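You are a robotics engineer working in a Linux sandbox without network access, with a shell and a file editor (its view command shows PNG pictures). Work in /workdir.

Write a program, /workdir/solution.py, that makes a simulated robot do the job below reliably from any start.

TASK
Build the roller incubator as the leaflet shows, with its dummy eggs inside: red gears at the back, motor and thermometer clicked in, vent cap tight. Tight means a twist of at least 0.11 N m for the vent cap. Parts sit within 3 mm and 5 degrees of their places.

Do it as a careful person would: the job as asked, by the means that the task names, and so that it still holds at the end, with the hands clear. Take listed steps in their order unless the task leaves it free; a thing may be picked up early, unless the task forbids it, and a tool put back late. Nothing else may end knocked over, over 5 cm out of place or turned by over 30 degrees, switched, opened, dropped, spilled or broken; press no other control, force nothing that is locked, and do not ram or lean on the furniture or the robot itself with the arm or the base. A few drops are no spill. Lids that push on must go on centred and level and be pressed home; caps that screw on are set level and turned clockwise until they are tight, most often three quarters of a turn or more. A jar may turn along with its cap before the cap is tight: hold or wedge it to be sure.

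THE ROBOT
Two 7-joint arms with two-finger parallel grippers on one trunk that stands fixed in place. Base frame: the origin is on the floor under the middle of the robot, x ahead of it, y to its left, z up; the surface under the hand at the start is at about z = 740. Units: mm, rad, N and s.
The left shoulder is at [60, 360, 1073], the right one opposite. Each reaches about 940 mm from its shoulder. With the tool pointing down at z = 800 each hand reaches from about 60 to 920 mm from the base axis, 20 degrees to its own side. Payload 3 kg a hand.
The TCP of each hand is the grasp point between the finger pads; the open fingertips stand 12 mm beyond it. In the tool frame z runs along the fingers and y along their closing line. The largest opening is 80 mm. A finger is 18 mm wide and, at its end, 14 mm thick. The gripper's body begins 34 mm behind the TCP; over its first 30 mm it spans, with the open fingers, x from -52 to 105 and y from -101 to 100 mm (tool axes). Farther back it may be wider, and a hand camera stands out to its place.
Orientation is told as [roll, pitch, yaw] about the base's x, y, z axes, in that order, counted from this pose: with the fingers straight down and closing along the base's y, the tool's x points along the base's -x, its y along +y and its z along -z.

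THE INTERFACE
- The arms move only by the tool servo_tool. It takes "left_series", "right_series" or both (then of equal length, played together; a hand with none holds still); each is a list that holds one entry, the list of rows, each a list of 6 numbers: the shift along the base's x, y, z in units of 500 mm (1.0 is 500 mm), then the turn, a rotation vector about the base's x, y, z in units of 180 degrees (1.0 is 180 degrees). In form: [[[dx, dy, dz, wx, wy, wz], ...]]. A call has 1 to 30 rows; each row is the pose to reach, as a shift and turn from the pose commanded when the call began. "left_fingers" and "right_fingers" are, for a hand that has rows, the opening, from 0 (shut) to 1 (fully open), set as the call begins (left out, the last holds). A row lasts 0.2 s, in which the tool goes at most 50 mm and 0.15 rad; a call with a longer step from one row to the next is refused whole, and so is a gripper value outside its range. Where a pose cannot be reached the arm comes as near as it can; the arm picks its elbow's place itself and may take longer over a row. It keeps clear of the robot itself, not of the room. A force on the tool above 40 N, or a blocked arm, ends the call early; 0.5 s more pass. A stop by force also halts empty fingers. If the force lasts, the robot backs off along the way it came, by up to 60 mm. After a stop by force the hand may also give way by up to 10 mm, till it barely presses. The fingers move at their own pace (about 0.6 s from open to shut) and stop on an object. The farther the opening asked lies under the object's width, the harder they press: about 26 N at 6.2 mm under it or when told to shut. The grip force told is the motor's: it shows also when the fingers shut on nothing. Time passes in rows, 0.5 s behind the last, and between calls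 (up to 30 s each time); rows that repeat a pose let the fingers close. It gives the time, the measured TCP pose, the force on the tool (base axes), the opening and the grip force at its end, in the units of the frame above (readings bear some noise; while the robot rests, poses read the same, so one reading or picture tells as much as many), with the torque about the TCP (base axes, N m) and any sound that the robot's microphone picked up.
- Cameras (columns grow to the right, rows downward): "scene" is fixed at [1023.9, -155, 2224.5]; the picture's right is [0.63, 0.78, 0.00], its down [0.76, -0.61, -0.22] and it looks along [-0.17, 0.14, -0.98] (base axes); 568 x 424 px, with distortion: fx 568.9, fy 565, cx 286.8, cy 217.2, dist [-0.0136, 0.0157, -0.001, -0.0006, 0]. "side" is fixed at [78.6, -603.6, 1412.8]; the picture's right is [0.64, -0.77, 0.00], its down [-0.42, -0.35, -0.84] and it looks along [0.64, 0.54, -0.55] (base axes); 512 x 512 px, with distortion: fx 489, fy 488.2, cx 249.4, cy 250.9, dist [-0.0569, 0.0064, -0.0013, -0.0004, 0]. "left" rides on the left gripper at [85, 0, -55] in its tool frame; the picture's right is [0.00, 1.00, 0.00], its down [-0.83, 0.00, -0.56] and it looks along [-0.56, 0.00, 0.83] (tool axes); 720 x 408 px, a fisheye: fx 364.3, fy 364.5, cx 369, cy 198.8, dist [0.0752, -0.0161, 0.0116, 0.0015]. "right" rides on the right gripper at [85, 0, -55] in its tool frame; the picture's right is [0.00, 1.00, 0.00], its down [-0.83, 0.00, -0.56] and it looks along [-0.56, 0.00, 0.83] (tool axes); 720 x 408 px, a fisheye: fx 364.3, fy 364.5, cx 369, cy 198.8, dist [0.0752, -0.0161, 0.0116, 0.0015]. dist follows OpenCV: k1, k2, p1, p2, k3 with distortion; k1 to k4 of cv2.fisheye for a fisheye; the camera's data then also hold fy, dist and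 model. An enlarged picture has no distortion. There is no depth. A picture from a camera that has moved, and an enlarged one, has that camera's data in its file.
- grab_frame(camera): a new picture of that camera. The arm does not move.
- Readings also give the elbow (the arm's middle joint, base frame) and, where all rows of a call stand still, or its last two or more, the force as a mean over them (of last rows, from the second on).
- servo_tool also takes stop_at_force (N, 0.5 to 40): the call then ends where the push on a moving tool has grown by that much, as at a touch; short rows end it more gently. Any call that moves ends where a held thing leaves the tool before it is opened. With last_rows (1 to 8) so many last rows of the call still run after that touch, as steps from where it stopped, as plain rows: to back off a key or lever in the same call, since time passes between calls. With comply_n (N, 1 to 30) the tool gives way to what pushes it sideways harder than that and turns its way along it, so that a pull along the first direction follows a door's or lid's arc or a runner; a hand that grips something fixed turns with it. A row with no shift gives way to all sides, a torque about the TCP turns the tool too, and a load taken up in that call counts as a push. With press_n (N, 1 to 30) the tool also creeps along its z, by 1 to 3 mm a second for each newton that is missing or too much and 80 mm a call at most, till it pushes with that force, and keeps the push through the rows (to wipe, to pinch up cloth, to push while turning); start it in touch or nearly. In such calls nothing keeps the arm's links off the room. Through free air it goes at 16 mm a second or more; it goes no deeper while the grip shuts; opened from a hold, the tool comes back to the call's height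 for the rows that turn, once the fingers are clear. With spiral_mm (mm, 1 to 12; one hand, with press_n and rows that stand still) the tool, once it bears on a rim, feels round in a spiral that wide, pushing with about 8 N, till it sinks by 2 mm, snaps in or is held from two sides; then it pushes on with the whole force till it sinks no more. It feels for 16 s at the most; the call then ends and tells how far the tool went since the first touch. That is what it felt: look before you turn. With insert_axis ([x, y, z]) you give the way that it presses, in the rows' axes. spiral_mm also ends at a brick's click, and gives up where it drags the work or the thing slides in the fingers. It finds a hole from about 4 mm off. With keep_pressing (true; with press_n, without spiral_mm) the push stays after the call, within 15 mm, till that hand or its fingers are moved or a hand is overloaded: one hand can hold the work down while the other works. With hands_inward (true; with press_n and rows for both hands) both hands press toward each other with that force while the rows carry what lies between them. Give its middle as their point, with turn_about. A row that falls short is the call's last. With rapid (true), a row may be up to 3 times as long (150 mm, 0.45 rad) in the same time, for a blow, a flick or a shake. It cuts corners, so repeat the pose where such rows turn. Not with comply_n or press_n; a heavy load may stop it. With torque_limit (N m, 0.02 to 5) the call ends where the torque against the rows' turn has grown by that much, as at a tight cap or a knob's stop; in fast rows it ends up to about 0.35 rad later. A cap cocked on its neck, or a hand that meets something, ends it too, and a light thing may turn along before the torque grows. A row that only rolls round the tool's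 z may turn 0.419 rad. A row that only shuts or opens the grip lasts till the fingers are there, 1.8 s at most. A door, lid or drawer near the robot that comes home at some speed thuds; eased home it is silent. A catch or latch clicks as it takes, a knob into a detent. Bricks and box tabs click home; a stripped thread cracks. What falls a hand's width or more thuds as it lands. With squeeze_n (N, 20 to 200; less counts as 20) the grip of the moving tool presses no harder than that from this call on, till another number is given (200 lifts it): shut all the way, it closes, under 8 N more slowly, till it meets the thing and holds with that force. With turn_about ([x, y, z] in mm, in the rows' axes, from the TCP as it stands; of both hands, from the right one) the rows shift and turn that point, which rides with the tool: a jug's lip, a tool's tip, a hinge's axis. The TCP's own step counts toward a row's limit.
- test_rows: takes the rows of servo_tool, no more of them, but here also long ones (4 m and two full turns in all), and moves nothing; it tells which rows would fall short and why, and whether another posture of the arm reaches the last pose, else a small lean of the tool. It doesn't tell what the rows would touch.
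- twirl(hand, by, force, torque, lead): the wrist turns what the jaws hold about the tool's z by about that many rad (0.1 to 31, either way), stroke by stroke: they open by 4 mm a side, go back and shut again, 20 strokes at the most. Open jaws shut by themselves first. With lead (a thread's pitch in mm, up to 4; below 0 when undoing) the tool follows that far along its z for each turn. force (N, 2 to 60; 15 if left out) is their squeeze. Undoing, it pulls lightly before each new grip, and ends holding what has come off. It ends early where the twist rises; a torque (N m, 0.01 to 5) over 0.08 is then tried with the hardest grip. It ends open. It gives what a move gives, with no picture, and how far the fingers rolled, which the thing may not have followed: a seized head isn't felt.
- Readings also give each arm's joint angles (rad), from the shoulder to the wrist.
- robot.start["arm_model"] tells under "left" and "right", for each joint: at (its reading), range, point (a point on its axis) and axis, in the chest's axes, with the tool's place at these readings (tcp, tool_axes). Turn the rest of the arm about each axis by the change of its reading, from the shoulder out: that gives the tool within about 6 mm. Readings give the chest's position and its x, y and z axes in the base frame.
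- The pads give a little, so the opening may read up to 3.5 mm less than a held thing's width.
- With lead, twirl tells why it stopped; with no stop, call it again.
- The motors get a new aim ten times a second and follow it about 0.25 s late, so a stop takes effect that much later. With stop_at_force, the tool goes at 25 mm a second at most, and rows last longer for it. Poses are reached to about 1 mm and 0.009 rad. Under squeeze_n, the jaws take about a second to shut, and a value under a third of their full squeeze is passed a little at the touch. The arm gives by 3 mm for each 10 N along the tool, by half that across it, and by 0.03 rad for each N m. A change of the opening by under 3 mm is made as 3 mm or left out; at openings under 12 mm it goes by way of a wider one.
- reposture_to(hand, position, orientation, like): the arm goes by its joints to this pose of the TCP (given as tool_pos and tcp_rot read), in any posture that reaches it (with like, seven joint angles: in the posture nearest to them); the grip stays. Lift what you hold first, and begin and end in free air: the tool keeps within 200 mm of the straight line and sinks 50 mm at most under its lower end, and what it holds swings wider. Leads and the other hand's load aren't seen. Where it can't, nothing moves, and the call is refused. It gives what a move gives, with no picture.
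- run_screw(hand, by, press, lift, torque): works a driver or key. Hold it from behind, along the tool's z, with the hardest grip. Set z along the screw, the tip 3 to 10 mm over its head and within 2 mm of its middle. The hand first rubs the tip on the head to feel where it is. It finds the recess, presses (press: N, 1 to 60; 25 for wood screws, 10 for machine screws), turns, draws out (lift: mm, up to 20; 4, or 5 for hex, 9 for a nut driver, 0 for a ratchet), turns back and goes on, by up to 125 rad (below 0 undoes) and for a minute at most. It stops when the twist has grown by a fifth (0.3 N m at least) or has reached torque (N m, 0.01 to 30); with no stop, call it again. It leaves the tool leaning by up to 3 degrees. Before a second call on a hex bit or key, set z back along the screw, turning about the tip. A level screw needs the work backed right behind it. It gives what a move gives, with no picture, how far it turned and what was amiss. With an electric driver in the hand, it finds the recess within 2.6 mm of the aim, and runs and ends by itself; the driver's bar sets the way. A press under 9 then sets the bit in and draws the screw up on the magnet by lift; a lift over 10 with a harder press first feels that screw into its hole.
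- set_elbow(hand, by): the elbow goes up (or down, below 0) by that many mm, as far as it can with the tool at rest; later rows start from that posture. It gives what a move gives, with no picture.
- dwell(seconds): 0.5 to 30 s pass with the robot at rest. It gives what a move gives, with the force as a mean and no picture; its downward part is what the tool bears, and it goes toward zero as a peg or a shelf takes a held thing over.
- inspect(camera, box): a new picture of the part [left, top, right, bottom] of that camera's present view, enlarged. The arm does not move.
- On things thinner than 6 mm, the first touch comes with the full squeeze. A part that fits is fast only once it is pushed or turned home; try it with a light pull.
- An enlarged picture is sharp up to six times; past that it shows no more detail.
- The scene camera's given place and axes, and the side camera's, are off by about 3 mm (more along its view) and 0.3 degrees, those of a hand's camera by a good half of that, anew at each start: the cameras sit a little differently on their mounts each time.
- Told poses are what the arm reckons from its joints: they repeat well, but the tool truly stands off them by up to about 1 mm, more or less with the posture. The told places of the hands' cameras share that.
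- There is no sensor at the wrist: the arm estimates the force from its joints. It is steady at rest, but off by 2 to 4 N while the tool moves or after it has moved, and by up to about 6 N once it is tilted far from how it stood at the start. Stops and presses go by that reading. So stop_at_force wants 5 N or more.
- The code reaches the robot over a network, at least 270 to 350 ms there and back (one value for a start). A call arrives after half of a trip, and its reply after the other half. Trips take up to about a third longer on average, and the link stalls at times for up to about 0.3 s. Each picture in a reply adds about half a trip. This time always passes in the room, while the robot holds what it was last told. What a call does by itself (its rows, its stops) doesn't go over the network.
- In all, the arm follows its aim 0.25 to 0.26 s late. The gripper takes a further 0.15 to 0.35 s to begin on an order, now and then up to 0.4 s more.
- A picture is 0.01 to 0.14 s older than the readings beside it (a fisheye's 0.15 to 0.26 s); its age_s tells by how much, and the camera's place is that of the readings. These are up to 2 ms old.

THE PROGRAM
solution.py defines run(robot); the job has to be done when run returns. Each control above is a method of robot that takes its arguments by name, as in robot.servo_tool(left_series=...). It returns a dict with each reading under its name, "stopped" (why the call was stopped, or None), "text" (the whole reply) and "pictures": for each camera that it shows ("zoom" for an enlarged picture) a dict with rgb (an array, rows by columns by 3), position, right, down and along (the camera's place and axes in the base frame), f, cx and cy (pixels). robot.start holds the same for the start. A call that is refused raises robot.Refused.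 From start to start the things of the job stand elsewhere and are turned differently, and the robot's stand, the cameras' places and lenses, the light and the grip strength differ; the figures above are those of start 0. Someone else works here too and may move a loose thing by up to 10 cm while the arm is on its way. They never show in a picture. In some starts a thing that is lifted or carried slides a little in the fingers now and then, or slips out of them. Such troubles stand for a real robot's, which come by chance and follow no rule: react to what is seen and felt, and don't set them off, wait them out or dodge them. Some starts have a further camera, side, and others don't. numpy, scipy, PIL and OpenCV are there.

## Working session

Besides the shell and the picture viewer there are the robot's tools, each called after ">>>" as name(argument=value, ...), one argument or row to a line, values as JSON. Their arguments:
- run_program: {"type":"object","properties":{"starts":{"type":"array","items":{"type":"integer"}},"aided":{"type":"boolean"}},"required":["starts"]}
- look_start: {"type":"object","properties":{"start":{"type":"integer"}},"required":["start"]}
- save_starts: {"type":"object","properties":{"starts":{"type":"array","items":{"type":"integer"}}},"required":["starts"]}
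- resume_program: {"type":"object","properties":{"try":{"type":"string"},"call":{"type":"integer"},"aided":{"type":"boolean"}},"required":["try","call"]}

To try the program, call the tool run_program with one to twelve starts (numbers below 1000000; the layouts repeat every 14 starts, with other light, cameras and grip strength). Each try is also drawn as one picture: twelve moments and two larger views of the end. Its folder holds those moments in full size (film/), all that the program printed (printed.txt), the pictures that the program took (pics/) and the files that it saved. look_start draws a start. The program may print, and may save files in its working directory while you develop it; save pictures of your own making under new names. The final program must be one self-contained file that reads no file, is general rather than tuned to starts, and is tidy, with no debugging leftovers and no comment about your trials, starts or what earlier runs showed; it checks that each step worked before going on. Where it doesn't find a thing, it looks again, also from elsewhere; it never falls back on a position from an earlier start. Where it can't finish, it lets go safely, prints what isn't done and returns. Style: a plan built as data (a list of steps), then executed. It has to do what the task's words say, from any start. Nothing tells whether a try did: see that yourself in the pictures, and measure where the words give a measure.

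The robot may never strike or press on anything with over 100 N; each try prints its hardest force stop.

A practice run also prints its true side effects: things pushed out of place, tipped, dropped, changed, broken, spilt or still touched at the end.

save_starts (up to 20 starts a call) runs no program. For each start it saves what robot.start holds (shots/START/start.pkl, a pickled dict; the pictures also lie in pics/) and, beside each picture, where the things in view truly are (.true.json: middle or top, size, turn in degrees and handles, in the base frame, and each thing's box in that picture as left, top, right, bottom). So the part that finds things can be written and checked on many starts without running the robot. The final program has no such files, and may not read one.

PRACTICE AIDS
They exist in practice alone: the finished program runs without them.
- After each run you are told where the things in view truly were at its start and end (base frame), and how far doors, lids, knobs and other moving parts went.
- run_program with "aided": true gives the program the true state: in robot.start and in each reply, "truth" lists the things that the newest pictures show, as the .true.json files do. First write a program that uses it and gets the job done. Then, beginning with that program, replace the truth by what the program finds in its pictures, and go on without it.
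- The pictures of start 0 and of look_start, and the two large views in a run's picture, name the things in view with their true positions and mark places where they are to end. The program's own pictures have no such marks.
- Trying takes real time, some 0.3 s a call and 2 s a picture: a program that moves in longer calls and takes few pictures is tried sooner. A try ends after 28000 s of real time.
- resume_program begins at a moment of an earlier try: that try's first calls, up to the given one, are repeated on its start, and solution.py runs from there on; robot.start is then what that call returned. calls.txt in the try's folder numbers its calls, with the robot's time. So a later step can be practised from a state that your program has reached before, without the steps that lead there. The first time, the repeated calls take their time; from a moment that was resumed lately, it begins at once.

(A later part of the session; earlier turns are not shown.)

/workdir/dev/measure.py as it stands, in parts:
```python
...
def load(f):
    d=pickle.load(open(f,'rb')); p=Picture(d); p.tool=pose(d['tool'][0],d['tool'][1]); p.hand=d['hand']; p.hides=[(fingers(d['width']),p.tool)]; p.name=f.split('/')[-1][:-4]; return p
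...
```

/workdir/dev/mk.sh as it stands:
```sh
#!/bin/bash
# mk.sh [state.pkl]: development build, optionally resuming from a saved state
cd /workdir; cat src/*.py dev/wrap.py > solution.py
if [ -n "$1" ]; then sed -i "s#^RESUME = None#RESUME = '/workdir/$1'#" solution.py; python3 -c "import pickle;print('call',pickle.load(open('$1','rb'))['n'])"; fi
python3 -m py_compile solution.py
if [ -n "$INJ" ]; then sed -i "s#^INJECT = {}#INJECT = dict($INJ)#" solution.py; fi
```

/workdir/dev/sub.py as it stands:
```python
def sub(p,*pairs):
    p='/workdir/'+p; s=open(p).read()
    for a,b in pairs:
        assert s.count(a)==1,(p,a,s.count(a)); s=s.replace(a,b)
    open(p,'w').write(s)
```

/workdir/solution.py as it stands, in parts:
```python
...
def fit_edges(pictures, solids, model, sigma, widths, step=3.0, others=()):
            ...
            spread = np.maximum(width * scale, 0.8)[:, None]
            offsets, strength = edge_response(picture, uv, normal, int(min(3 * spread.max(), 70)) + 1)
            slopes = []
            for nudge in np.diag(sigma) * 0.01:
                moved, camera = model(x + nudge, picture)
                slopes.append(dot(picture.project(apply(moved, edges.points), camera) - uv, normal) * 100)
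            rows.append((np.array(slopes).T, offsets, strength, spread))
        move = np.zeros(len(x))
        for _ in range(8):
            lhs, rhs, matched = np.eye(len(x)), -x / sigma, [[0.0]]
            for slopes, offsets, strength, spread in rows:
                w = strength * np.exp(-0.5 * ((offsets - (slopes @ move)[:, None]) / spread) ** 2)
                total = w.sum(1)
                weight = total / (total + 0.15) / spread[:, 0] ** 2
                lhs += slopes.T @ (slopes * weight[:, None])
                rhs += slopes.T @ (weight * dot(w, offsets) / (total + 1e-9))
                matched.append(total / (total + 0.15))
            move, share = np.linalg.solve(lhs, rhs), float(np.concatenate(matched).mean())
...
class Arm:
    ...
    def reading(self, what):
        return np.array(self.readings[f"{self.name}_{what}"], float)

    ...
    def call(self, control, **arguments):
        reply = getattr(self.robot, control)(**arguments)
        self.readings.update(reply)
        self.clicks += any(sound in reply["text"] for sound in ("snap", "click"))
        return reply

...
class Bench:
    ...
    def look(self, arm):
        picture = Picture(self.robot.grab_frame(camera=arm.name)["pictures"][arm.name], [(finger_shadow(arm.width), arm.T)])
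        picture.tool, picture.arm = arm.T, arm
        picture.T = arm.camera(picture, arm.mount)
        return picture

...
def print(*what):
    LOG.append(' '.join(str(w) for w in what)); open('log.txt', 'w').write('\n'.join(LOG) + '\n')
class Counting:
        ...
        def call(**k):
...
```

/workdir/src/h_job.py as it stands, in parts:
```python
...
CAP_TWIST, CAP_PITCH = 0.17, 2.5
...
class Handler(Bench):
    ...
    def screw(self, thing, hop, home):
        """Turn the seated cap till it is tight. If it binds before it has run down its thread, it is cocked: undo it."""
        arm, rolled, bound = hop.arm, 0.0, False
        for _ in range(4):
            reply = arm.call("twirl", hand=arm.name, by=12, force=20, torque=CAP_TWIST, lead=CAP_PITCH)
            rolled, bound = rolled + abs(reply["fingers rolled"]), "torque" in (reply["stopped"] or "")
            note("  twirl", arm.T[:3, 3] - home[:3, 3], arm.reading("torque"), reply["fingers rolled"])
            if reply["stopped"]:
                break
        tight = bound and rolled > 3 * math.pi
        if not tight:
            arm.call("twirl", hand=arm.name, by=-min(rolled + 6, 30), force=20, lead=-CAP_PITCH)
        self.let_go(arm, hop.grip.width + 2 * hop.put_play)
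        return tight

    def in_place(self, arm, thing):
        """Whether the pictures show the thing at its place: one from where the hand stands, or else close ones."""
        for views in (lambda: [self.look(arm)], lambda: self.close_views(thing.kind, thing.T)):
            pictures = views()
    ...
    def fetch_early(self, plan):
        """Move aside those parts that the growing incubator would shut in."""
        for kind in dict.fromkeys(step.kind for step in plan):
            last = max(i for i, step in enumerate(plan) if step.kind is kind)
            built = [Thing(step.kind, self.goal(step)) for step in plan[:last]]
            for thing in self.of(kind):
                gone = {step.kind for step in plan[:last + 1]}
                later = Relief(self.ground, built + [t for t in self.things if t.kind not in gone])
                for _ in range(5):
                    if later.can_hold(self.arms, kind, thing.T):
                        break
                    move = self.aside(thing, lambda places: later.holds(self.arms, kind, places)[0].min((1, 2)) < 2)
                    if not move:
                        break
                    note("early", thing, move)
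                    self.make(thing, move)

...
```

```bash
cd /workdir; sed -i 's/                for _ in range(5):\n                    if later/X/' src/h_job.py; python3 - <<'E'
exec(open('/workdir/dev/sub.py').read())
sub('/workdir/src/h_job.py',('''                for _ in range(5):
                    if later''','''                for _ in range(8):
                    if later'''))
E
dev/mk.sh runs/016_start15/state14.pkl; python3 - <<'E'
s=open('/workdir/solution.py').read()
s=s.replace('''        tight = bound and rolled > 3 * math.pi
''','''        tight = bound and rolled > 3 * math.pi
        def state(tag):
            self.look(arm); print(tag, [(o['name'], o['centre'], o['yaw']) for o in C.truth if 'cap' in o['name'] or 'cover' in o['name']], arm.reading("torque"), arm.width)
        state('first')
        print(reply['text'])
        for tq in (0.11, 0.14, 0.17, 0.21, 0.26):
            r = arm.call("twirl", hand=arm.name, by=3, force=20, torque=tq, lead=CAP_PITCH)
            state(f'{tq} rolled {r["fingers rolled"]}')
''')
open('/workdir/solution.py','w').write(s)
E
```

```text
call 409Traceback (most recent call last):
  File "<stdin>", line 2, in <module>
  File "<string>", line 2, in sub
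FileNotFoundError: [Errno 2] No such file or directory: '/workdir//workdir/src/h_job.py'
```

```bash
cd /workdir; python3 - <<'E'
exec(open('/workdir/dev/sub.py').read())
sub('src/h_job.py',('''                for _ in range(5):
                    if later''','''                for _ in range(8):
                    if later'''))
E
grep -c "def state(tag)" solution.py
```

```text
1
```

>>> resume_program(
  try="016_start15",
  call=409,
  aided=true,
)

```text
start 15: the program ran to its end; ended at 1158 s after 51 calls; force stops 0; side effects: none; picture: runs/018_start15/film.png
truly, at the start (base frame, mm): water pan middle [613.0, 425.0, 750.0], turned -90.0 degrees; wick pot middle [695.0, -488.0, 763.0], turned 97.0 degrees; egg roller middle [832.0, -149.0, 764.0], turned -75.0 degrees; egg roller middle [843.0, -191.0, 764.0], turned -75.0 degrees; egg roller middle [855.0, -235.0, 764.0], turned -75.0 degrees; egg roller middle [866.0, -276.0, 764.0], turned -75.0 degrees; keeper bar middle [856.0, 306.0, 746.0], turned 1.0 degrees; keeper bar middle [623.0, -65.0, 746.0], turned -86.0 degrees; dummy egg middle [692.0, -153.0, 765.0], turned -88.0 degrees; dummy egg middle [694.0, -213.0, 765.0], turned -88.0 degrees; dummy egg middle [695.0, -273.0, 765.0], turned -88.0 degrees; incubator cover middle [790.0, 451.0, 797.0], turned -180.0 degrees; turning motor middle [722.0, -378.0, 757.0], turned 163.0 degrees; vent cap middle [910.0, 153.0, 747.0], turned -115.0 degrees; stem thermometer middle [585.0, 203.0, 756.0], turned -151.0 degrees; egg cradle middle [694.0, -213.0, 745.0], turned -88.0 degrees
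truly, at the end (base frame, mm): water pan middle [754.0, 72.0, 790.0], turned -90.0 degrees; wick pot middle [718.0, -47.0, 803.0], turned 110.0 degrees; egg roller middle [764.0, 93.0, 818.0], turned -90.0 degrees; egg roller middle [764.0, 4.0, 818.0], turned -90.0 degrees; egg roller middle [764.0, 138.0, 818.0], turned 90.0 degrees; egg roller middle [764.0, 50.0, 818.0], turned -90.0 degrees; keeper bar middle [696.0, 72.0, 831.0], turned -90.0 degrees; keeper bar middle [831.0, 71.0, 831.0], turned 90.0 degrees; dummy egg middle [734.0, 27.0, 839.0], turned -89.0 degrees; dummy egg middle [733.0, 115.0, 839.0], turned -90.0 degrees; dummy egg middle [789.0, 71.0, 840.0], turned 88.0 degrees; incubator cover middle [763.0, 45.0, 837.0], turned -90.0 degrees; turning motor middle [808.0, -47.0, 804.0], turned -90.0 degrees; vent cap middle [764.0, 137.0, 878.0], turned -66.0 degrees; stem thermometer middle [762.0, -47.0, 871.0], turned 50.0 degrees; thermometer stand middle [643.0, 249.0, 756.0], turned -106.0 degrees

ALL DONE 460 1158 203
```

```bash
cd /workdir; sed -n '/in hand/,$p' runs/018_start15/log.txt | grep -v "^left_\|^right_\|^chest" | cut -c1-260 | tail -32
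```

```text
 421   in hand 77 0.83 [0. 0. 0.] 0.0
 421    TRUE-est [ 0.6 -0.7 -0.3] yaw -34.0 tilt 0
 423   set [ 0.7 -0.7 -0.2] [-0.4  1.7  1.3] 32.2
 428   sees vent cap 0.85 [ 1.1 -0.1 -0. ] 0.0
 428 move vent cap l0>0 w32.5 [3]
 430   sees vent cap 0.87 [-0.3 -0.5 -0. ] 0.0
 434   grip False [-0.   0.8  0.7] 32.0 32.5 [ 0.6 -1.1  0.6]
 439   in hand 74 0.61 [0. 0. 0.] 0.0
 439    TRUE-est [-0.6 -0.1  0.1] yaw -66.0 tilt 0
 439   site 0.79 [-1.4  0.5 -0.1]
 441   set [-0.2 -0.3  7.2] [0.6 0.4 0.4] 32.0
 442   twirl [ 0.4 -0.5  2.3] [ 0.2 -0.1  0.1] 12.008
      #443 twirl stopped: the twist at the wrist rose to the torque asked for [array([762.5, 137.8, 885.6]), array([ 479.6, -400. , 1100.4])]
 443   twirl [-1.2 -0.7 -0. ] [ 0.1 -0.2 -0.2] 6.493
first [('incubator cover', [762.0, 45.0, 837.0], -90.0), ('vent cap', [762.0, 137.0, 878.0], -61.0)] [ 0.1 -0.2 -0.2] 49.3
time: 1074.8
fingers rolled: 6.493
strokes: 4
stopped: the twist at the wrist rose to the torque asked for
      #445 twirl stopped: the twist at the wrist rose to the torque asked for [array([762.7, 138. , 885.7]), array([ 479.6, -400. , 1100.4])]
0.11 rolled 0.0 [('incubator cover', [762.0, 46.0, 837.0], -90.0), ('vent cap', [762.0, 138.0, 878.0], -62.0)] [ 0.1 -0.3 -0.2] 50.3
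      #447 twirl stopped: the twist at the wrist rose to the torque asked for [array([762.7, 138.3, 885.7]), array([ 479.6, -400. , 1100.4])]
0.14 rolled 0.035 [('incubator cover', [762.0, 46.0, 837.0], -90.0), ('vent cap', [762.0, 138.0, 878.0], -62.0)] [ 0.1 -0.2  0.1] 50.3
      #449 twirl stopped: the twist at the wrist rose to the torque asked for [array([762.3, 137.6, 885.8]), array([ 479.6, -400. , 1100.4])]
0.17 rolled 0.035 [('incubator cover', [763.0, 46.0, 837.0], -90.0), ('vent cap', [763.0, 138.0, 878.0], -61.0)] [ 0.  -0.1 -0.1] 50.1
      #451 twirl stopped: the twist at the wrist rose to the torque asked for [array([762.7, 137.8, 885.8]), array([ 479.6, -400. , 1100.4])]
0.21 rolled 0.035 [('incubator cover', [762.0, 45.0, 837.0], -90.0), ('vent cap', [763.0, 137.0, 878.0], -65.0)] [ 0.2 -0.2  0. ] 49.0
      #453 twirl stopped: the twist at the wrist rose to the torque asked for [array([762.9, 137.4, 886. ]), array([ 479.6, -400. , 1100.4])]
0.26 rolled 0.035 [('incubator cover', [763.0, 45.0, 837.0], -90.0), ('vent cap', [764.0, 137.0, 878.0], -66.0)] [-0.1  0.  -0.1] 49.0
ALL DONE 460 1158 203
```

```bash
cd /workdir; INJ="pot=.35,pan=.35,motor=.35,roller=.15,bar=.2,egg=.2,cover=.3,thermometer=.25,cap=.35" dev/mk.sh; grep -n "^INJECT" solution.py
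```

```text
1688:INJECT = dict(pot=.35,pan=.35,motor=.35,roller=.15,bar=.2,egg=.2,cover=.3,thermometer=.25,cap=.35)
```

>>> run_program(
  starts=[16,17,18,21,22,23,24,25],
  aided=true,
)

```text
start 16: the program ran to its end; ended at 1115 s after 490 calls; force stops 0; side effects: none; picture: runs/019_start16/film.png
truly, at the start (base frame, mm): water pan middle [661.0, 509.0, 750.0], turned -172.0 degrees; wick pot middle [557.0, -79.0, 763.0], turned 43.0 degrees; egg roller middle [833.0, -155.0, 764.0], turned -77.0 degrees; egg roller middle [843.0, -198.0, 764.0], turned -77.0 degrees; egg roller middle [854.0, -242.0, 764.0], turned -77.0 degrees; egg roller middle [864.0, -284.0, 764.0], turned -77.0 degrees; keeper bar middle [620.0, 149.0, 746.0], turned -102.0 degrees; keeper bar middle [624.0, -34.0, 746.0], turned -98.0 degrees; dummy egg middle [695.0, -129.0, 765.0], turned -85.0 degrees; dummy egg middle [700.0, -189.0, 765.0], turned -85.0 degrees; dummy egg middle [705.0, -249.0, 765.0], turned -85.0 degrees; incubator cover middle [884.0, 418.0, 797.0], turned -20.0 degrees; turning motor middle [919.0, -384.0, 757.0], turned 150.0 degrees; vent cap middle [765.0, 251.0, 747.0], turned 177.0 degrees; stem thermometer middle [564.0, 337.0, 760.0], turned 168.0 degrees; egg cradle middle [700.0, -189.0, 745.0], turned -85.0 degrees
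truly, at the end (base frame, mm): water pan middle [756.0, 72.0, 790.0], turned 90.0 degrees; wick pot middle [719.0, -47.0, 803.0], turned 13.0 degrees; egg roller middle [764.0, 92.0, 818.0], turned -90.0 degrees; egg roller middle [764.0, 4.0, 818.0], turned -90.0 degrees; egg roller middle [762.0, 138.0, 818.0], turned 90.0 degrees; egg roller middle [763.0, 50.0, 818.0], turned -90.0 degrees; keeper bar middle [831.0, 71.0, 831.0], turned -90.0 degrees; keeper bar middle [695.0, 72.0, 831.0], turned -90.0 degrees; dummy egg middle [733.0, 27.0, 839.0], turned -91.0 degrees; dummy egg middle [733.0, 115.0, 839.0], turned -91.0 degrees; dummy egg middle [787.0, 71.0, 840.0], turned 89.0 degrees; incubator cover middle [763.0, 45.0, 837.0], turned -90.0 degrees; turning motor middle [808.0, -47.0, 804.0], turned -90.0 degrees; vent cap middle [763.0, 137.0, 878.0], turned -120.0 degrees; stem thermometer middle [762.0, -47.0, 871.0], turned -46.0 degrees; thermometer stand middle [683.0, 322.0, 756.0], turned -90.0 degrees
INJECT water pan 52 [660.9 508.8 788.6] 0.0 False
INJECT egg roller 149 [ 843.8 -286.8  791.7] 0.0 False
INJECT dummy egg 339 [ 694.9 -128.4  833.9] 0.0 False
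INJECT incubator cover 379 [836.7 278.6 985.8] 0.0 False
INJECT stem thermometer 436 [668.2 438.8 815.3] 0.0 False
ALL DONE 490 1115 1118

start 17: the program ran to its end; ended at 560 s after 175 calls; force stops 0; side effects: none; picture: runs/019_start17/film.png
truly, at the start (base frame, mm): water pan middle [737.0, 455.0, 750.0], turned -175.0 degrees; wick pot middle [755.0, -357.0, 763.0], turned -107.0 degrees; egg roller middle [832.0, -129.0, 764.0], turned -93.0 degrees; egg roller middle [830.0, -173.0, 764.0], turned -93.0 degrees; egg roller middle [828.0, -218.0, 764.0], turned -93.0 degrees; egg roller middle [827.0, -261.0, 764.0], turned -93.0 degrees; keeper bar middle [615.0, 186.0, 746.0], turned 92.0 degrees; keeper bar middle [620.0, -215.0, 746.0], turned -97.0 degrees; dummy egg middle [696.0, -134.0, 765.0], turned -87.0 degrees; dummy egg middle [700.0, -194.0, 765.0], turned -87.0 degrees; dummy egg middle [703.0, -254.0, 765.0], turned -87.0 degrees; incubator cover middle [950.0, 484.0, 797.0], turned 178.0 degrees; turning motor middle [943.0, -373.0, 757.0], turned 43.0 degrees; vent cap middle [751.0, 319.0, 747.0], turned -22.0 degrees; stem thermometer middle [626.0, 335.0, 760.0], turned -88.0 degrees; egg cradle middle [700.0, -194.0, 745.0], turned -87.0 degrees
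truly, at the end (base frame, mm): water pan middle [773.0, 120.0, 791.0], turned 87.0 degrees; wick pot middle [718.0, 4.0, 803.0], turned -110.0 degrees; egg roller middle [832.0, -129.0, 764.0], turned -93.0 degrees; egg roller middle [830.0, -173.0, 764.0], turned -93.0 degrees; egg roller middle [828.0, -218.0, 764.0], turned -93.0 degrees; egg roller middle [827.0, -261.0, 764.0], turned -93.0 degrees; keeper bar middle [615.0, 186.0, 746.0], turned 92.0 degrees; keeper bar middle [620.0, -215.0, 746.0], turned -97.0 degrees; dummy egg middle [696.0, -134.0, 765.0], turned -87.0 degrees; dummy egg middle [700.0, -194.0, 765.0], turned -87.0 degrees; dummy egg middle [703.0, -254.0, 765.0], turned -87.0 degrees; incubator cover middle [933.0, 480.0, 797.0], turned 178.0 degrees; turning motor middle [874.0, -373.0, 757.0], turned 43.0 degrees; vent cap middle [751.0, 319.0, 747.0], turned -22.0 degrees; stem thermometer middle [626.0, 335.0, 760.0], turned -88.0 degrees; leaflet middle [1050.0, -35.0, 873.0], turned -95.0 degrees
INJECT water pan 118 [739.9 457.1 875.4] 0.0 False
Trying again, as the water pan does not sit right.
FAILED 1 175 Trouble('there is no way to bring the water pan')

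start 18: the program ran to its end; ended at 655 s after 261 calls; force stops 1, the hardest at 40 N; side effects: inc roller2 on the floor; picture: runs/019_start18/film.png
truly, at the start (base frame, mm): water pan middle [646.0, 497.0, 750.0], turned 54.0 degrees; wick pot middle [579.0, -205.0, 763.0], turned 64.0 degrees; egg roller middle [843.0, -163.0, 764.0], turned -86.0 degrees; egg roller middle [846.0, -207.0, 764.0], turned -86.0 degrees; egg roller middle [849.0, -252.0, 764.0], turned -86.0 degrees; egg roller middle [852.0, -295.0, 764.0], turned -86.0 degrees; keeper bar middle [652.0, 80.0, 746.0], turned 91.0 degrees; keeper bar middle [602.0, 53.0, 746.0], turned -95.0 degrees; dummy egg middle [659.0, -201.0, 765.0], turned -74.0 degrees; dummy egg middle [676.0, -259.0, 765.0], turned -74.0 degrees; dummy egg middle [692.0, -316.0, 765.0], turned -74.0 degrees; incubator cover middle [827.0, 371.0, 797.0], turned -95.0 degrees; turning motor middle [770.0, -447.0, 757.0], turned -136.0 degrees; vent cap middle [629.0, 220.0, 747.0], turned 161.0 degrees; stem thermometer middle [673.0, 362.0, 760.0], turned -110.0 degrees; egg cradle middle [676.0, -259.0, 745.0], turned -74.0 degrees
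truly, at the end (base frame, mm): water pan middle [756.0, 72.0, 790.0], turned -90.0 degrees; wick pot middle [718.0, -47.0, 803.0], turned 43.0 degrees; egg roller middle [763.0, 49.0, 818.0], turned -90.0 degrees; egg roller middle [762.0, 4.0, 818.0], turned -90.0 degrees; egg roller middle [558.0, -584.0, 14.0], turned 96.0 degrees; egg roller middle [764.0, 94.0, 818.0], turned -90.0 degrees; keeper bar middle [633.0, 114.0, 746.0], turned 92.0 degrees; keeper bar middle [574.0, -36.0, 746.0], turned -96.0 degrees; dummy egg middle [659.0, -201.0, 765.0], turned -74.0 degrees; dummy egg middle [676.0, -259.0, 765.0], turned -74.0 degrees; dummy egg middle [692.0, -316.0, 765.0], turned -74.0 degrees; incubator cover middle [827.0, 371.0, 797.0], turned -95.0 degrees; turning motor middle [808.0, -47.0, 804.0], turned -90.0 degrees; vent cap middle [629.0, 220.0, 747.0], turned 161.0 degrees; stem thermometer middle [673.0, 362.0, 760.0], turned -110.0 degrees; thermometer stand middle [683.0, 322.0, 756.0], turned -90.0 degrees
INJECT wick pot 67 [ 621.7 -156.5  821.3] 0.0 False
INJECT turning motor 128 [ 763.5 -454.5  797.5] 0.0 False
INJECT egg roller 227 [ 749.  -324.5  817.9] 0.0 True
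FAILED 6 261 Trouble('the egg roller is not to be found')

start 21: the program ran to its end; ended at 778 s after 320 calls; force stops 0; side effects: none; picture: runs/019_start21/film.png
truly, at the start (base frame, mm): water pan middle [695.0, 492.0, 750.0], turned -59.0 degrees; wick pot middle [645.0, -301.0, 763.0], turned -157.0 degrees; egg roller middle [847.0, -139.0, 764.0], turned -95.0 degrees; egg roller middle [843.0, -183.0, 764.0], turned -95.0 degrees; egg roller middle [839.0, -228.0, 764.0], turned -95.0 degrees; egg roller middle [835.0, -271.0, 764.0], turned -95.0 degrees; keeper bar middle [597.0, 371.0, 746.0], turned -91.0 degrees; keeper bar middle [607.0, -148.0, 746.0], turned -111.0 degrees; dummy egg middle [701.0, -99.0, 765.0], turned -94.0 degrees; dummy egg middle [697.0, -159.0, 765.0], turned -94.0 degrees; dummy egg middle [692.0, -218.0, 765.0], turned -94.0 degrees; incubator cover middle [930.0, 507.0, 797.0], turned 22.0 degrees; turning motor middle [662.0, -382.0, 757.0], turned -135.0 degrees; vent cap middle [614.0, 128.0, 747.0], turned 20.0 degrees; stem thermometer middle [766.0, 348.0, 760.0], turned 89.0 degrees; thermometer stand middle [683.0, 372.0, 756.0], turned -90.0 degrees
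truly, at the end (base frame, mm): water pan middle [754.0, 122.0, 790.0], turned -90.0 degrees; wick pot middle [718.0, 3.0, 803.0], turned -172.0 degrees; egg roller middle [763.0, 98.0, 818.0], turned -90.0 degrees; egg roller middle [764.0, 56.0, 818.0], turned -90.0 degrees; egg roller middle [762.0, 188.0, 818.0], turned 90.0 degrees; egg roller middle [764.0, 143.0, 818.0], turned -90.0 degrees; keeper bar middle [831.0, 121.0, 831.0], turned -90.0 degrees; keeper bar middle [695.0, 122.0, 831.0], turned -90.0 degrees; dummy egg middle [709.0, -59.0, 762.0], turned -89.0 degrees; dummy egg middle [788.0, 121.0, 840.0], turned -90.0 degrees; dummy egg middle [731.0, 165.0, 839.0], turned 91.0 degrees; incubator cover middle [930.0, 507.0, 797.0], turned 22.0 degrees; turning motor middle [808.0, 3.0, 804.0], turned -90.0 degrees; vent cap middle [614.0, 128.0, 747.0], turned 20.0 degrees; stem thermometer middle [766.0, 348.0, 760.0], turned 89.0 degrees; egg cradle middle [697.0, -159.0, 745.0], turned -94.0 degrees
INJECT wick pot 43 [ 611.5 -303.9  794.4] 14.2 False
INJECT dummy egg 294 [706.5 -66.7 871.7] 0.0 False
FAILED 11 320 Trouble('there is no way to bring the dummy egg')

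start 22: the program ran to its end; ended at 1269 s after 479 calls; force stops 0; side effects: none; picture: runs/019_start22/film.png
truly, at the start (base frame, mm): water pan middle [709.0, 533.0, 750.0], turned 180.0 degrees; wick pot middle [733.0, -329.0, 763.0], turned 43.0 degrees; egg roller middle [849.0, -89.0, 764.0], turned -99.0 degrees; egg roller middle [843.0, -133.0, 764.0], turned -99.0 degrees; egg roller middle [836.0, -178.0, 764.0], turned -99.0 degrees; egg roller middle [830.0, -220.0, 764.0], turned -99.0 degrees; keeper bar middle [596.0, 195.0, 746.0], turned -83.0 degrees; keeper bar middle [637.0, 82.0, 746.0], turned 91.0 degrees; dummy egg middle [663.0, -91.0, 765.0], turned -87.0 degrees; dummy egg middle [667.0, -151.0, 765.0], turned -87.0 degrees; dummy egg middle [670.0, -211.0, 765.0], turned -87.0 degrees; incubator cover middle [915.0, 536.0, 797.0], turned -1.0 degrees; turning motor middle [860.0, -358.0, 757.0], turned 132.0 degrees; vent cap middle [740.0, 331.0, 747.0], turned -55.0 degrees; stem thermometer middle [635.0, 373.0, 760.0], turned -40.0 degrees; egg cradle middle [667.0, -151.0, 745.0], turned -87.0 degrees
truly, at the end (base frame, mm): water pan middle [756.0, 171.0, 790.0], turned 90.0 degrees; wick pot middle [718.0, 53.0, 803.0], turned 100.0 degrees; egg roller middle [764.0, 237.0, 818.0], turned -90.0 degrees; egg roller middle [764.0, 105.0, 818.0], turned -90.0 degrees; egg roller middle [763.0, 192.0, 818.0], turned 90.0 degrees; egg roller middle [763.0, 150.0, 818.0], turned -90.0 degrees; keeper bar middle [831.0, 170.0, 831.0], turned 90.0 degrees; keeper bar middle [705.0, 172.0, 838.0], turned 90.0 degrees; dummy egg middle [664.0, -92.0, 765.0], turned -86.0 degrees; dummy egg middle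 [667.0, -151.0, 765.0], turned -87.0 degrees; dummy egg middle [670.0, -211.0, 765.0], turned -87.0 degrees; incubator cover middle [898.0, 534.0, 797.0], turned -2.0 degrees; turning motor middle [808.0, 53.0, 804.0], turned 90.0 degrees; vent cap middle [740.0, 331.0, 747.0], turned -55.0 degrees; stem thermometer middle [635.0, 373.0, 760.0], turned -40.0 degrees; thermometer stand middle [683.0, 422.0, 756.0], turned -90.0 degrees
INJECT egg roller 235 [806.2 -83.4 812.8] 0.0 False
Trying again, as the left arm can't change its posture: it found no way there; nothing moved.
INJECT keeper bar 364 [627.4 -99.7 871.3] 0.0 False
Trying again, as the left arm can't change its posture: it found no way there; nothing moved.
Trying again, as the keeper bar does not sit right.
FAILED 8 479 Trouble('there is no way to bring the keeper bar')

start 23: the program ran to its end; ended at 954 s after 419 calls; force stops 0; side effects: none; picture: runs/019_start23/film.png
truly, at the start (base frame, mm): water pan middle [666.0, 369.0, 750.0], turned 67.0 degrees; wick pot middle [702.0, -491.0, 763.0], turned 100.0 degrees; egg roller middle [834.0, -228.0, 764.0], turned -74.0 degrees; egg roller middle [846.0, -270.0, 764.0], turned -74.0 degrees; egg roller middle [858.0, -314.0, 764.0], turned -74.0 degrees; egg roller middle [869.0, -355.0, 764.0], turned -74.0 degrees; keeper bar middle [588.0, 60.0, 746.0], turned 79.0 degrees; keeper bar middle [646.0, -229.0, 746.0], turned -88.0 degrees; dummy egg middle [703.0, -220.0, 765.0], turned -90.0 degrees; dummy egg middle [703.0, -280.0, 765.0], turned -90.0 degrees; dummy egg middle [703.0, -340.0, 765.0], turned -90.0 degrees; incubator cover middle [836.0, 384.0, 797.0], turned -91.0 degrees; turning motor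 middle [854.0, -473.0, 757.0], turned 158.0 degrees; vent cap middle [585.0, 238.0, 747.0], turned 72.0 degrees; stem thermometer middle [736.0, 250.0, 760.0], turned -27.0 degrees; thermometer stand middle [682.0, 253.0, 756.0], turned -88.0 degrees
truly, at the end (base frame, mm): water pan middle [754.0, 21.0, 790.0], turned 90.0 degrees; wick pot middle [718.0, -97.0, 803.0], turned 111.0 degrees; egg roller middle [764.0, 0.0, 818.0], turned -90.0 degrees; egg roller middle [764.0, -46.0, 818.0], turned -90.0 degrees; egg roller middle [763.0, 88.0, 818.0], turned 90.0 degrees; egg roller middle [764.0, 42.0, 818.0], turned -90.0 degrees; keeper bar middle [831.0, 20.0, 831.0], turned 90.0 degrees; keeper bar middle [696.0, 21.0, 831.0], turned -90.0 degrees; dummy egg middle [733.0, -23.0, 839.0], turned -91.0 degrees; dummy egg middle [733.0, 65.0, 839.0], turned -91.0 degrees; dummy egg middle [788.0, 21.0, 840.0], turned -90.0 degrees; incubator cover middle [763.0, -5.0, 837.0], turned -90.0 degrees; turning motor middle [808.0, -97.0, 804.0], turned -90.0 degrees; vent cap middle [763.0, 87.0, 878.0], turned 67.0 degrees; stem thermometer middle [762.0, -97.0, 871.0], turned -49.0 degrees; thermometer stand middle [682.0, 253.0, 756.0], turned -88.0 degrees
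INJECT turning motor 83 [ 851.4 -472.2  792.6] 0.0 False
INJECT egg roller 161 [ 850.9 -360.2  813. ] 0.0 False
INJECT vent cap 387 [585.  237.7 779.8] 0.0 False
ALL DONE 419 953 995

start 24: the program ran to its end; ended at 3211 s after 975 calls; force stops 0; side effects: none; picture: runs/019_start24/film.png
truly, at the start (base frame, mm): water pan middle [646.0, 499.0, 750.0], turned 138.0 degrees; wick pot middle [723.0, -485.0, 763.0], turned -45.0 degrees; egg roller middle [859.0, -155.0, 764.0], turned -103.0 degrees; egg roller middle [849.0, -198.0, 764.0], turned -103.0 degrees; egg roller middle [839.0, -242.0, 764.0], turned -103.0 degrees; egg roller middle [829.0, -284.0, 764.0], turned -103.0 degrees; keeper bar middle [617.0, 157.0, 746.0], turned -104.0 degrees; keeper bar middle [636.0, -66.0, 746.0], turned 126.0 degrees; dummy egg middle [667.0, -184.0, 765.0], turned -85.0 degrees; dummy egg middle [673.0, -244.0, 765.0], turned -85.0 degrees; dummy egg middle [679.0, -303.0, 765.0], turned -85.0 degrees; incubator cover middle [835.0, 379.0, 797.0], turned -82.0 degrees; turning motor middle [854.0, -387.0, 757.0], turned 132.0 degrees; vent cap middle [605.0, 277.0, 747.0], turned -122.0 degrees; stem thermometer middle [580.0, 356.0, 760.0], turned 171.0 degrees; egg cradle middle [673.0, -244.0, 745.0], turned -85.0 degrees
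truly, at the end (base frame, mm): water pan middle [756.0, 72.0, 790.0], turned 90.0 degrees; wick pot middle [718.0, -47.0, 803.0], turned -33.0 degrees; egg roller middle [763.0, 136.0, 818.0], turned -90.0 degrees; egg roller middle [764.0, 4.0, 818.0], turned -90.0 degrees; egg roller middle [763.0, 92.0, 818.0], turned 90.0 degrees; egg roller middle [764.0, 50.0, 818.0], turned -90.0 degrees; keeper bar middle [831.0, 70.0, 831.0], turned -90.0 degrees; keeper bar middle [733.0, -346.0, 749.0], turned -153.0 degrees; dummy egg middle [665.0, -181.0, 765.0], turned -86.0 degrees; dummy egg middle [671.0, -240.0, 765.0], turned -86.0 degrees; dummy egg middle [676.0, -300.0, 765.0], turned -84.0 degrees; incubator cover middle [835.0, 379.0, 797.0], turned -82.0 degrees; turning motor middle [808.0, -47.0, 804.0], turned -90.0 degrees; vent cap middle [605.0, 277.0, 747.0], turned -122.0 degrees; stem thermometer middle [580.0, 356.0, 760.0], turned 171.0 degrees; egg cradle middle [670.0, -239.0, 745.0], turned -85.0 degrees
JECT water pan 75 [657.8 455.3 817. ] 0.0 False
INJECT turning motor 136 [ 756.4 -447.2  799.9] 0.0 False
INJECT keeper bar 336 [ 742.8 -321.2  811.9] 0.0 False
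Trying again, as the keeper bar won't go in.
Trying again, as the keeper bar won't go in.
Trying again, as the keeper bar won't go in.
Trying again, as the keeper bar won't go in.
Trying again, as the keeper bar won't go in.
Trying again, as the keeper bar won't go in.
Trying again, as the keeper bar won't go in.
Trying again, as the keeper bar won't go in.
Trying again, as the keeper bar won't go in.
Trying again, as the keeper bar won't go in.
Trying again, as the keeper bar won't go in.
Trying again, as the keeper bar won't go in.
FAILED 8 975 Trouble('the keeper bar did not get to its place')

start 25: the program ran to its end; ended at 609 s after 199 calls; force stops 0; side effects: none; picture: runs/019_start25/film.png
truly, at the start (base frame, mm): water pan middle [649.0, 465.0, 750.0], turned 47.0 degrees; wick pot middle [917.0, -483.0, 763.0], turned -52.0 degrees; egg roller middle [836.0, -222.0, 764.0], turned -89.0 degrees; egg roller middle [837.0, -266.0, 764.0], turned -89.0 degrees; egg roller middle [838.0, -311.0, 764.0], turned -89.0 degrees; egg roller middle [839.0, -354.0, 764.0], turned -89.0 degrees; keeper bar middle [623.0, 32.0, 746.0], turned -107.0 degrees; keeper bar middle [577.0, -212.0, 746.0], turned 86.0 degrees; dummy egg middle [684.0, -219.0, 765.0], turned -105.0 degrees; dummy egg middle [668.0, -277.0, 765.0], turned -105.0 degrees; dummy egg middle [653.0, -335.0, 765.0], turned -105.0 degrees; incubator cover middle [834.0, 301.0, 797.0], turned -92.0 degrees; turning motor middle [807.0, -468.0, 757.0], turned -7.0 degrees; vent cap middle [690.0, 157.0, 747.0], turned 66.0 degrees; stem thermometer middle [579.0, 303.0, 760.0], turned 178.0 degrees; thermometer stand middle [683.0, 272.0, 756.0], turned -90.0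 degrees
truly, at the end (base frame, mm): water pan middle [752.0, 20.0, 794.0], turned -90.0 degrees; wick pot middle [719.0, -97.0, 803.0], turned 79.0 degrees; egg roller middle [836.0, -222.0, 764.0], turned -89.0 degrees; egg roller middle [837.0, -266.0, 764.0], turned -89.0 degrees; egg roller middle [838.0, -311.0, 764.0], turned -89.0 degrees; egg roller middle [839.0, -354.0, 764.0], turned -89.0 degrees; keeper bar middle [574.0, -9.0, 746.0], turned -106.0 degrees; keeper bar middle [577.0, -212.0, 746.0], turned 86.0 degrees; dummy egg middle [684.0, -219.0, 765.0], turned -105.0 degrees; dummy egg middle [668.0, -277.0, 765.0], turned -105.0 degrees; dummy egg middle [653.0, -335.0, 765.0], turned -105.0 degrees; incubator cover middle [834.0, 301.0, 797.0], turned -92.0 degrees; turning motor middle [807.0, -468.0, 757.0], turned -7.0 degrees; vent cap middle [690.0, 157.0, 747.0], turned 66.0 degrees; stem thermometer middle [579.0, 303.0, 760.0], turned 178.0 degrees; thermometer stand middle [683.0, 272.0, 756.0], turned -90.0 degrees
INJECT water pan 74 [649.7 466.1 798.2] 0.0 False
Trying again, as the water pan does not sit right.
Trying again, as the water pan does not sit right.
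Trying again, as the fingers met something on their way to the water pan.
Trying again, as the fingers met something on their way to the water pan.
FAILED 1 199 Trouble('there is no way to bring the water pan')
```

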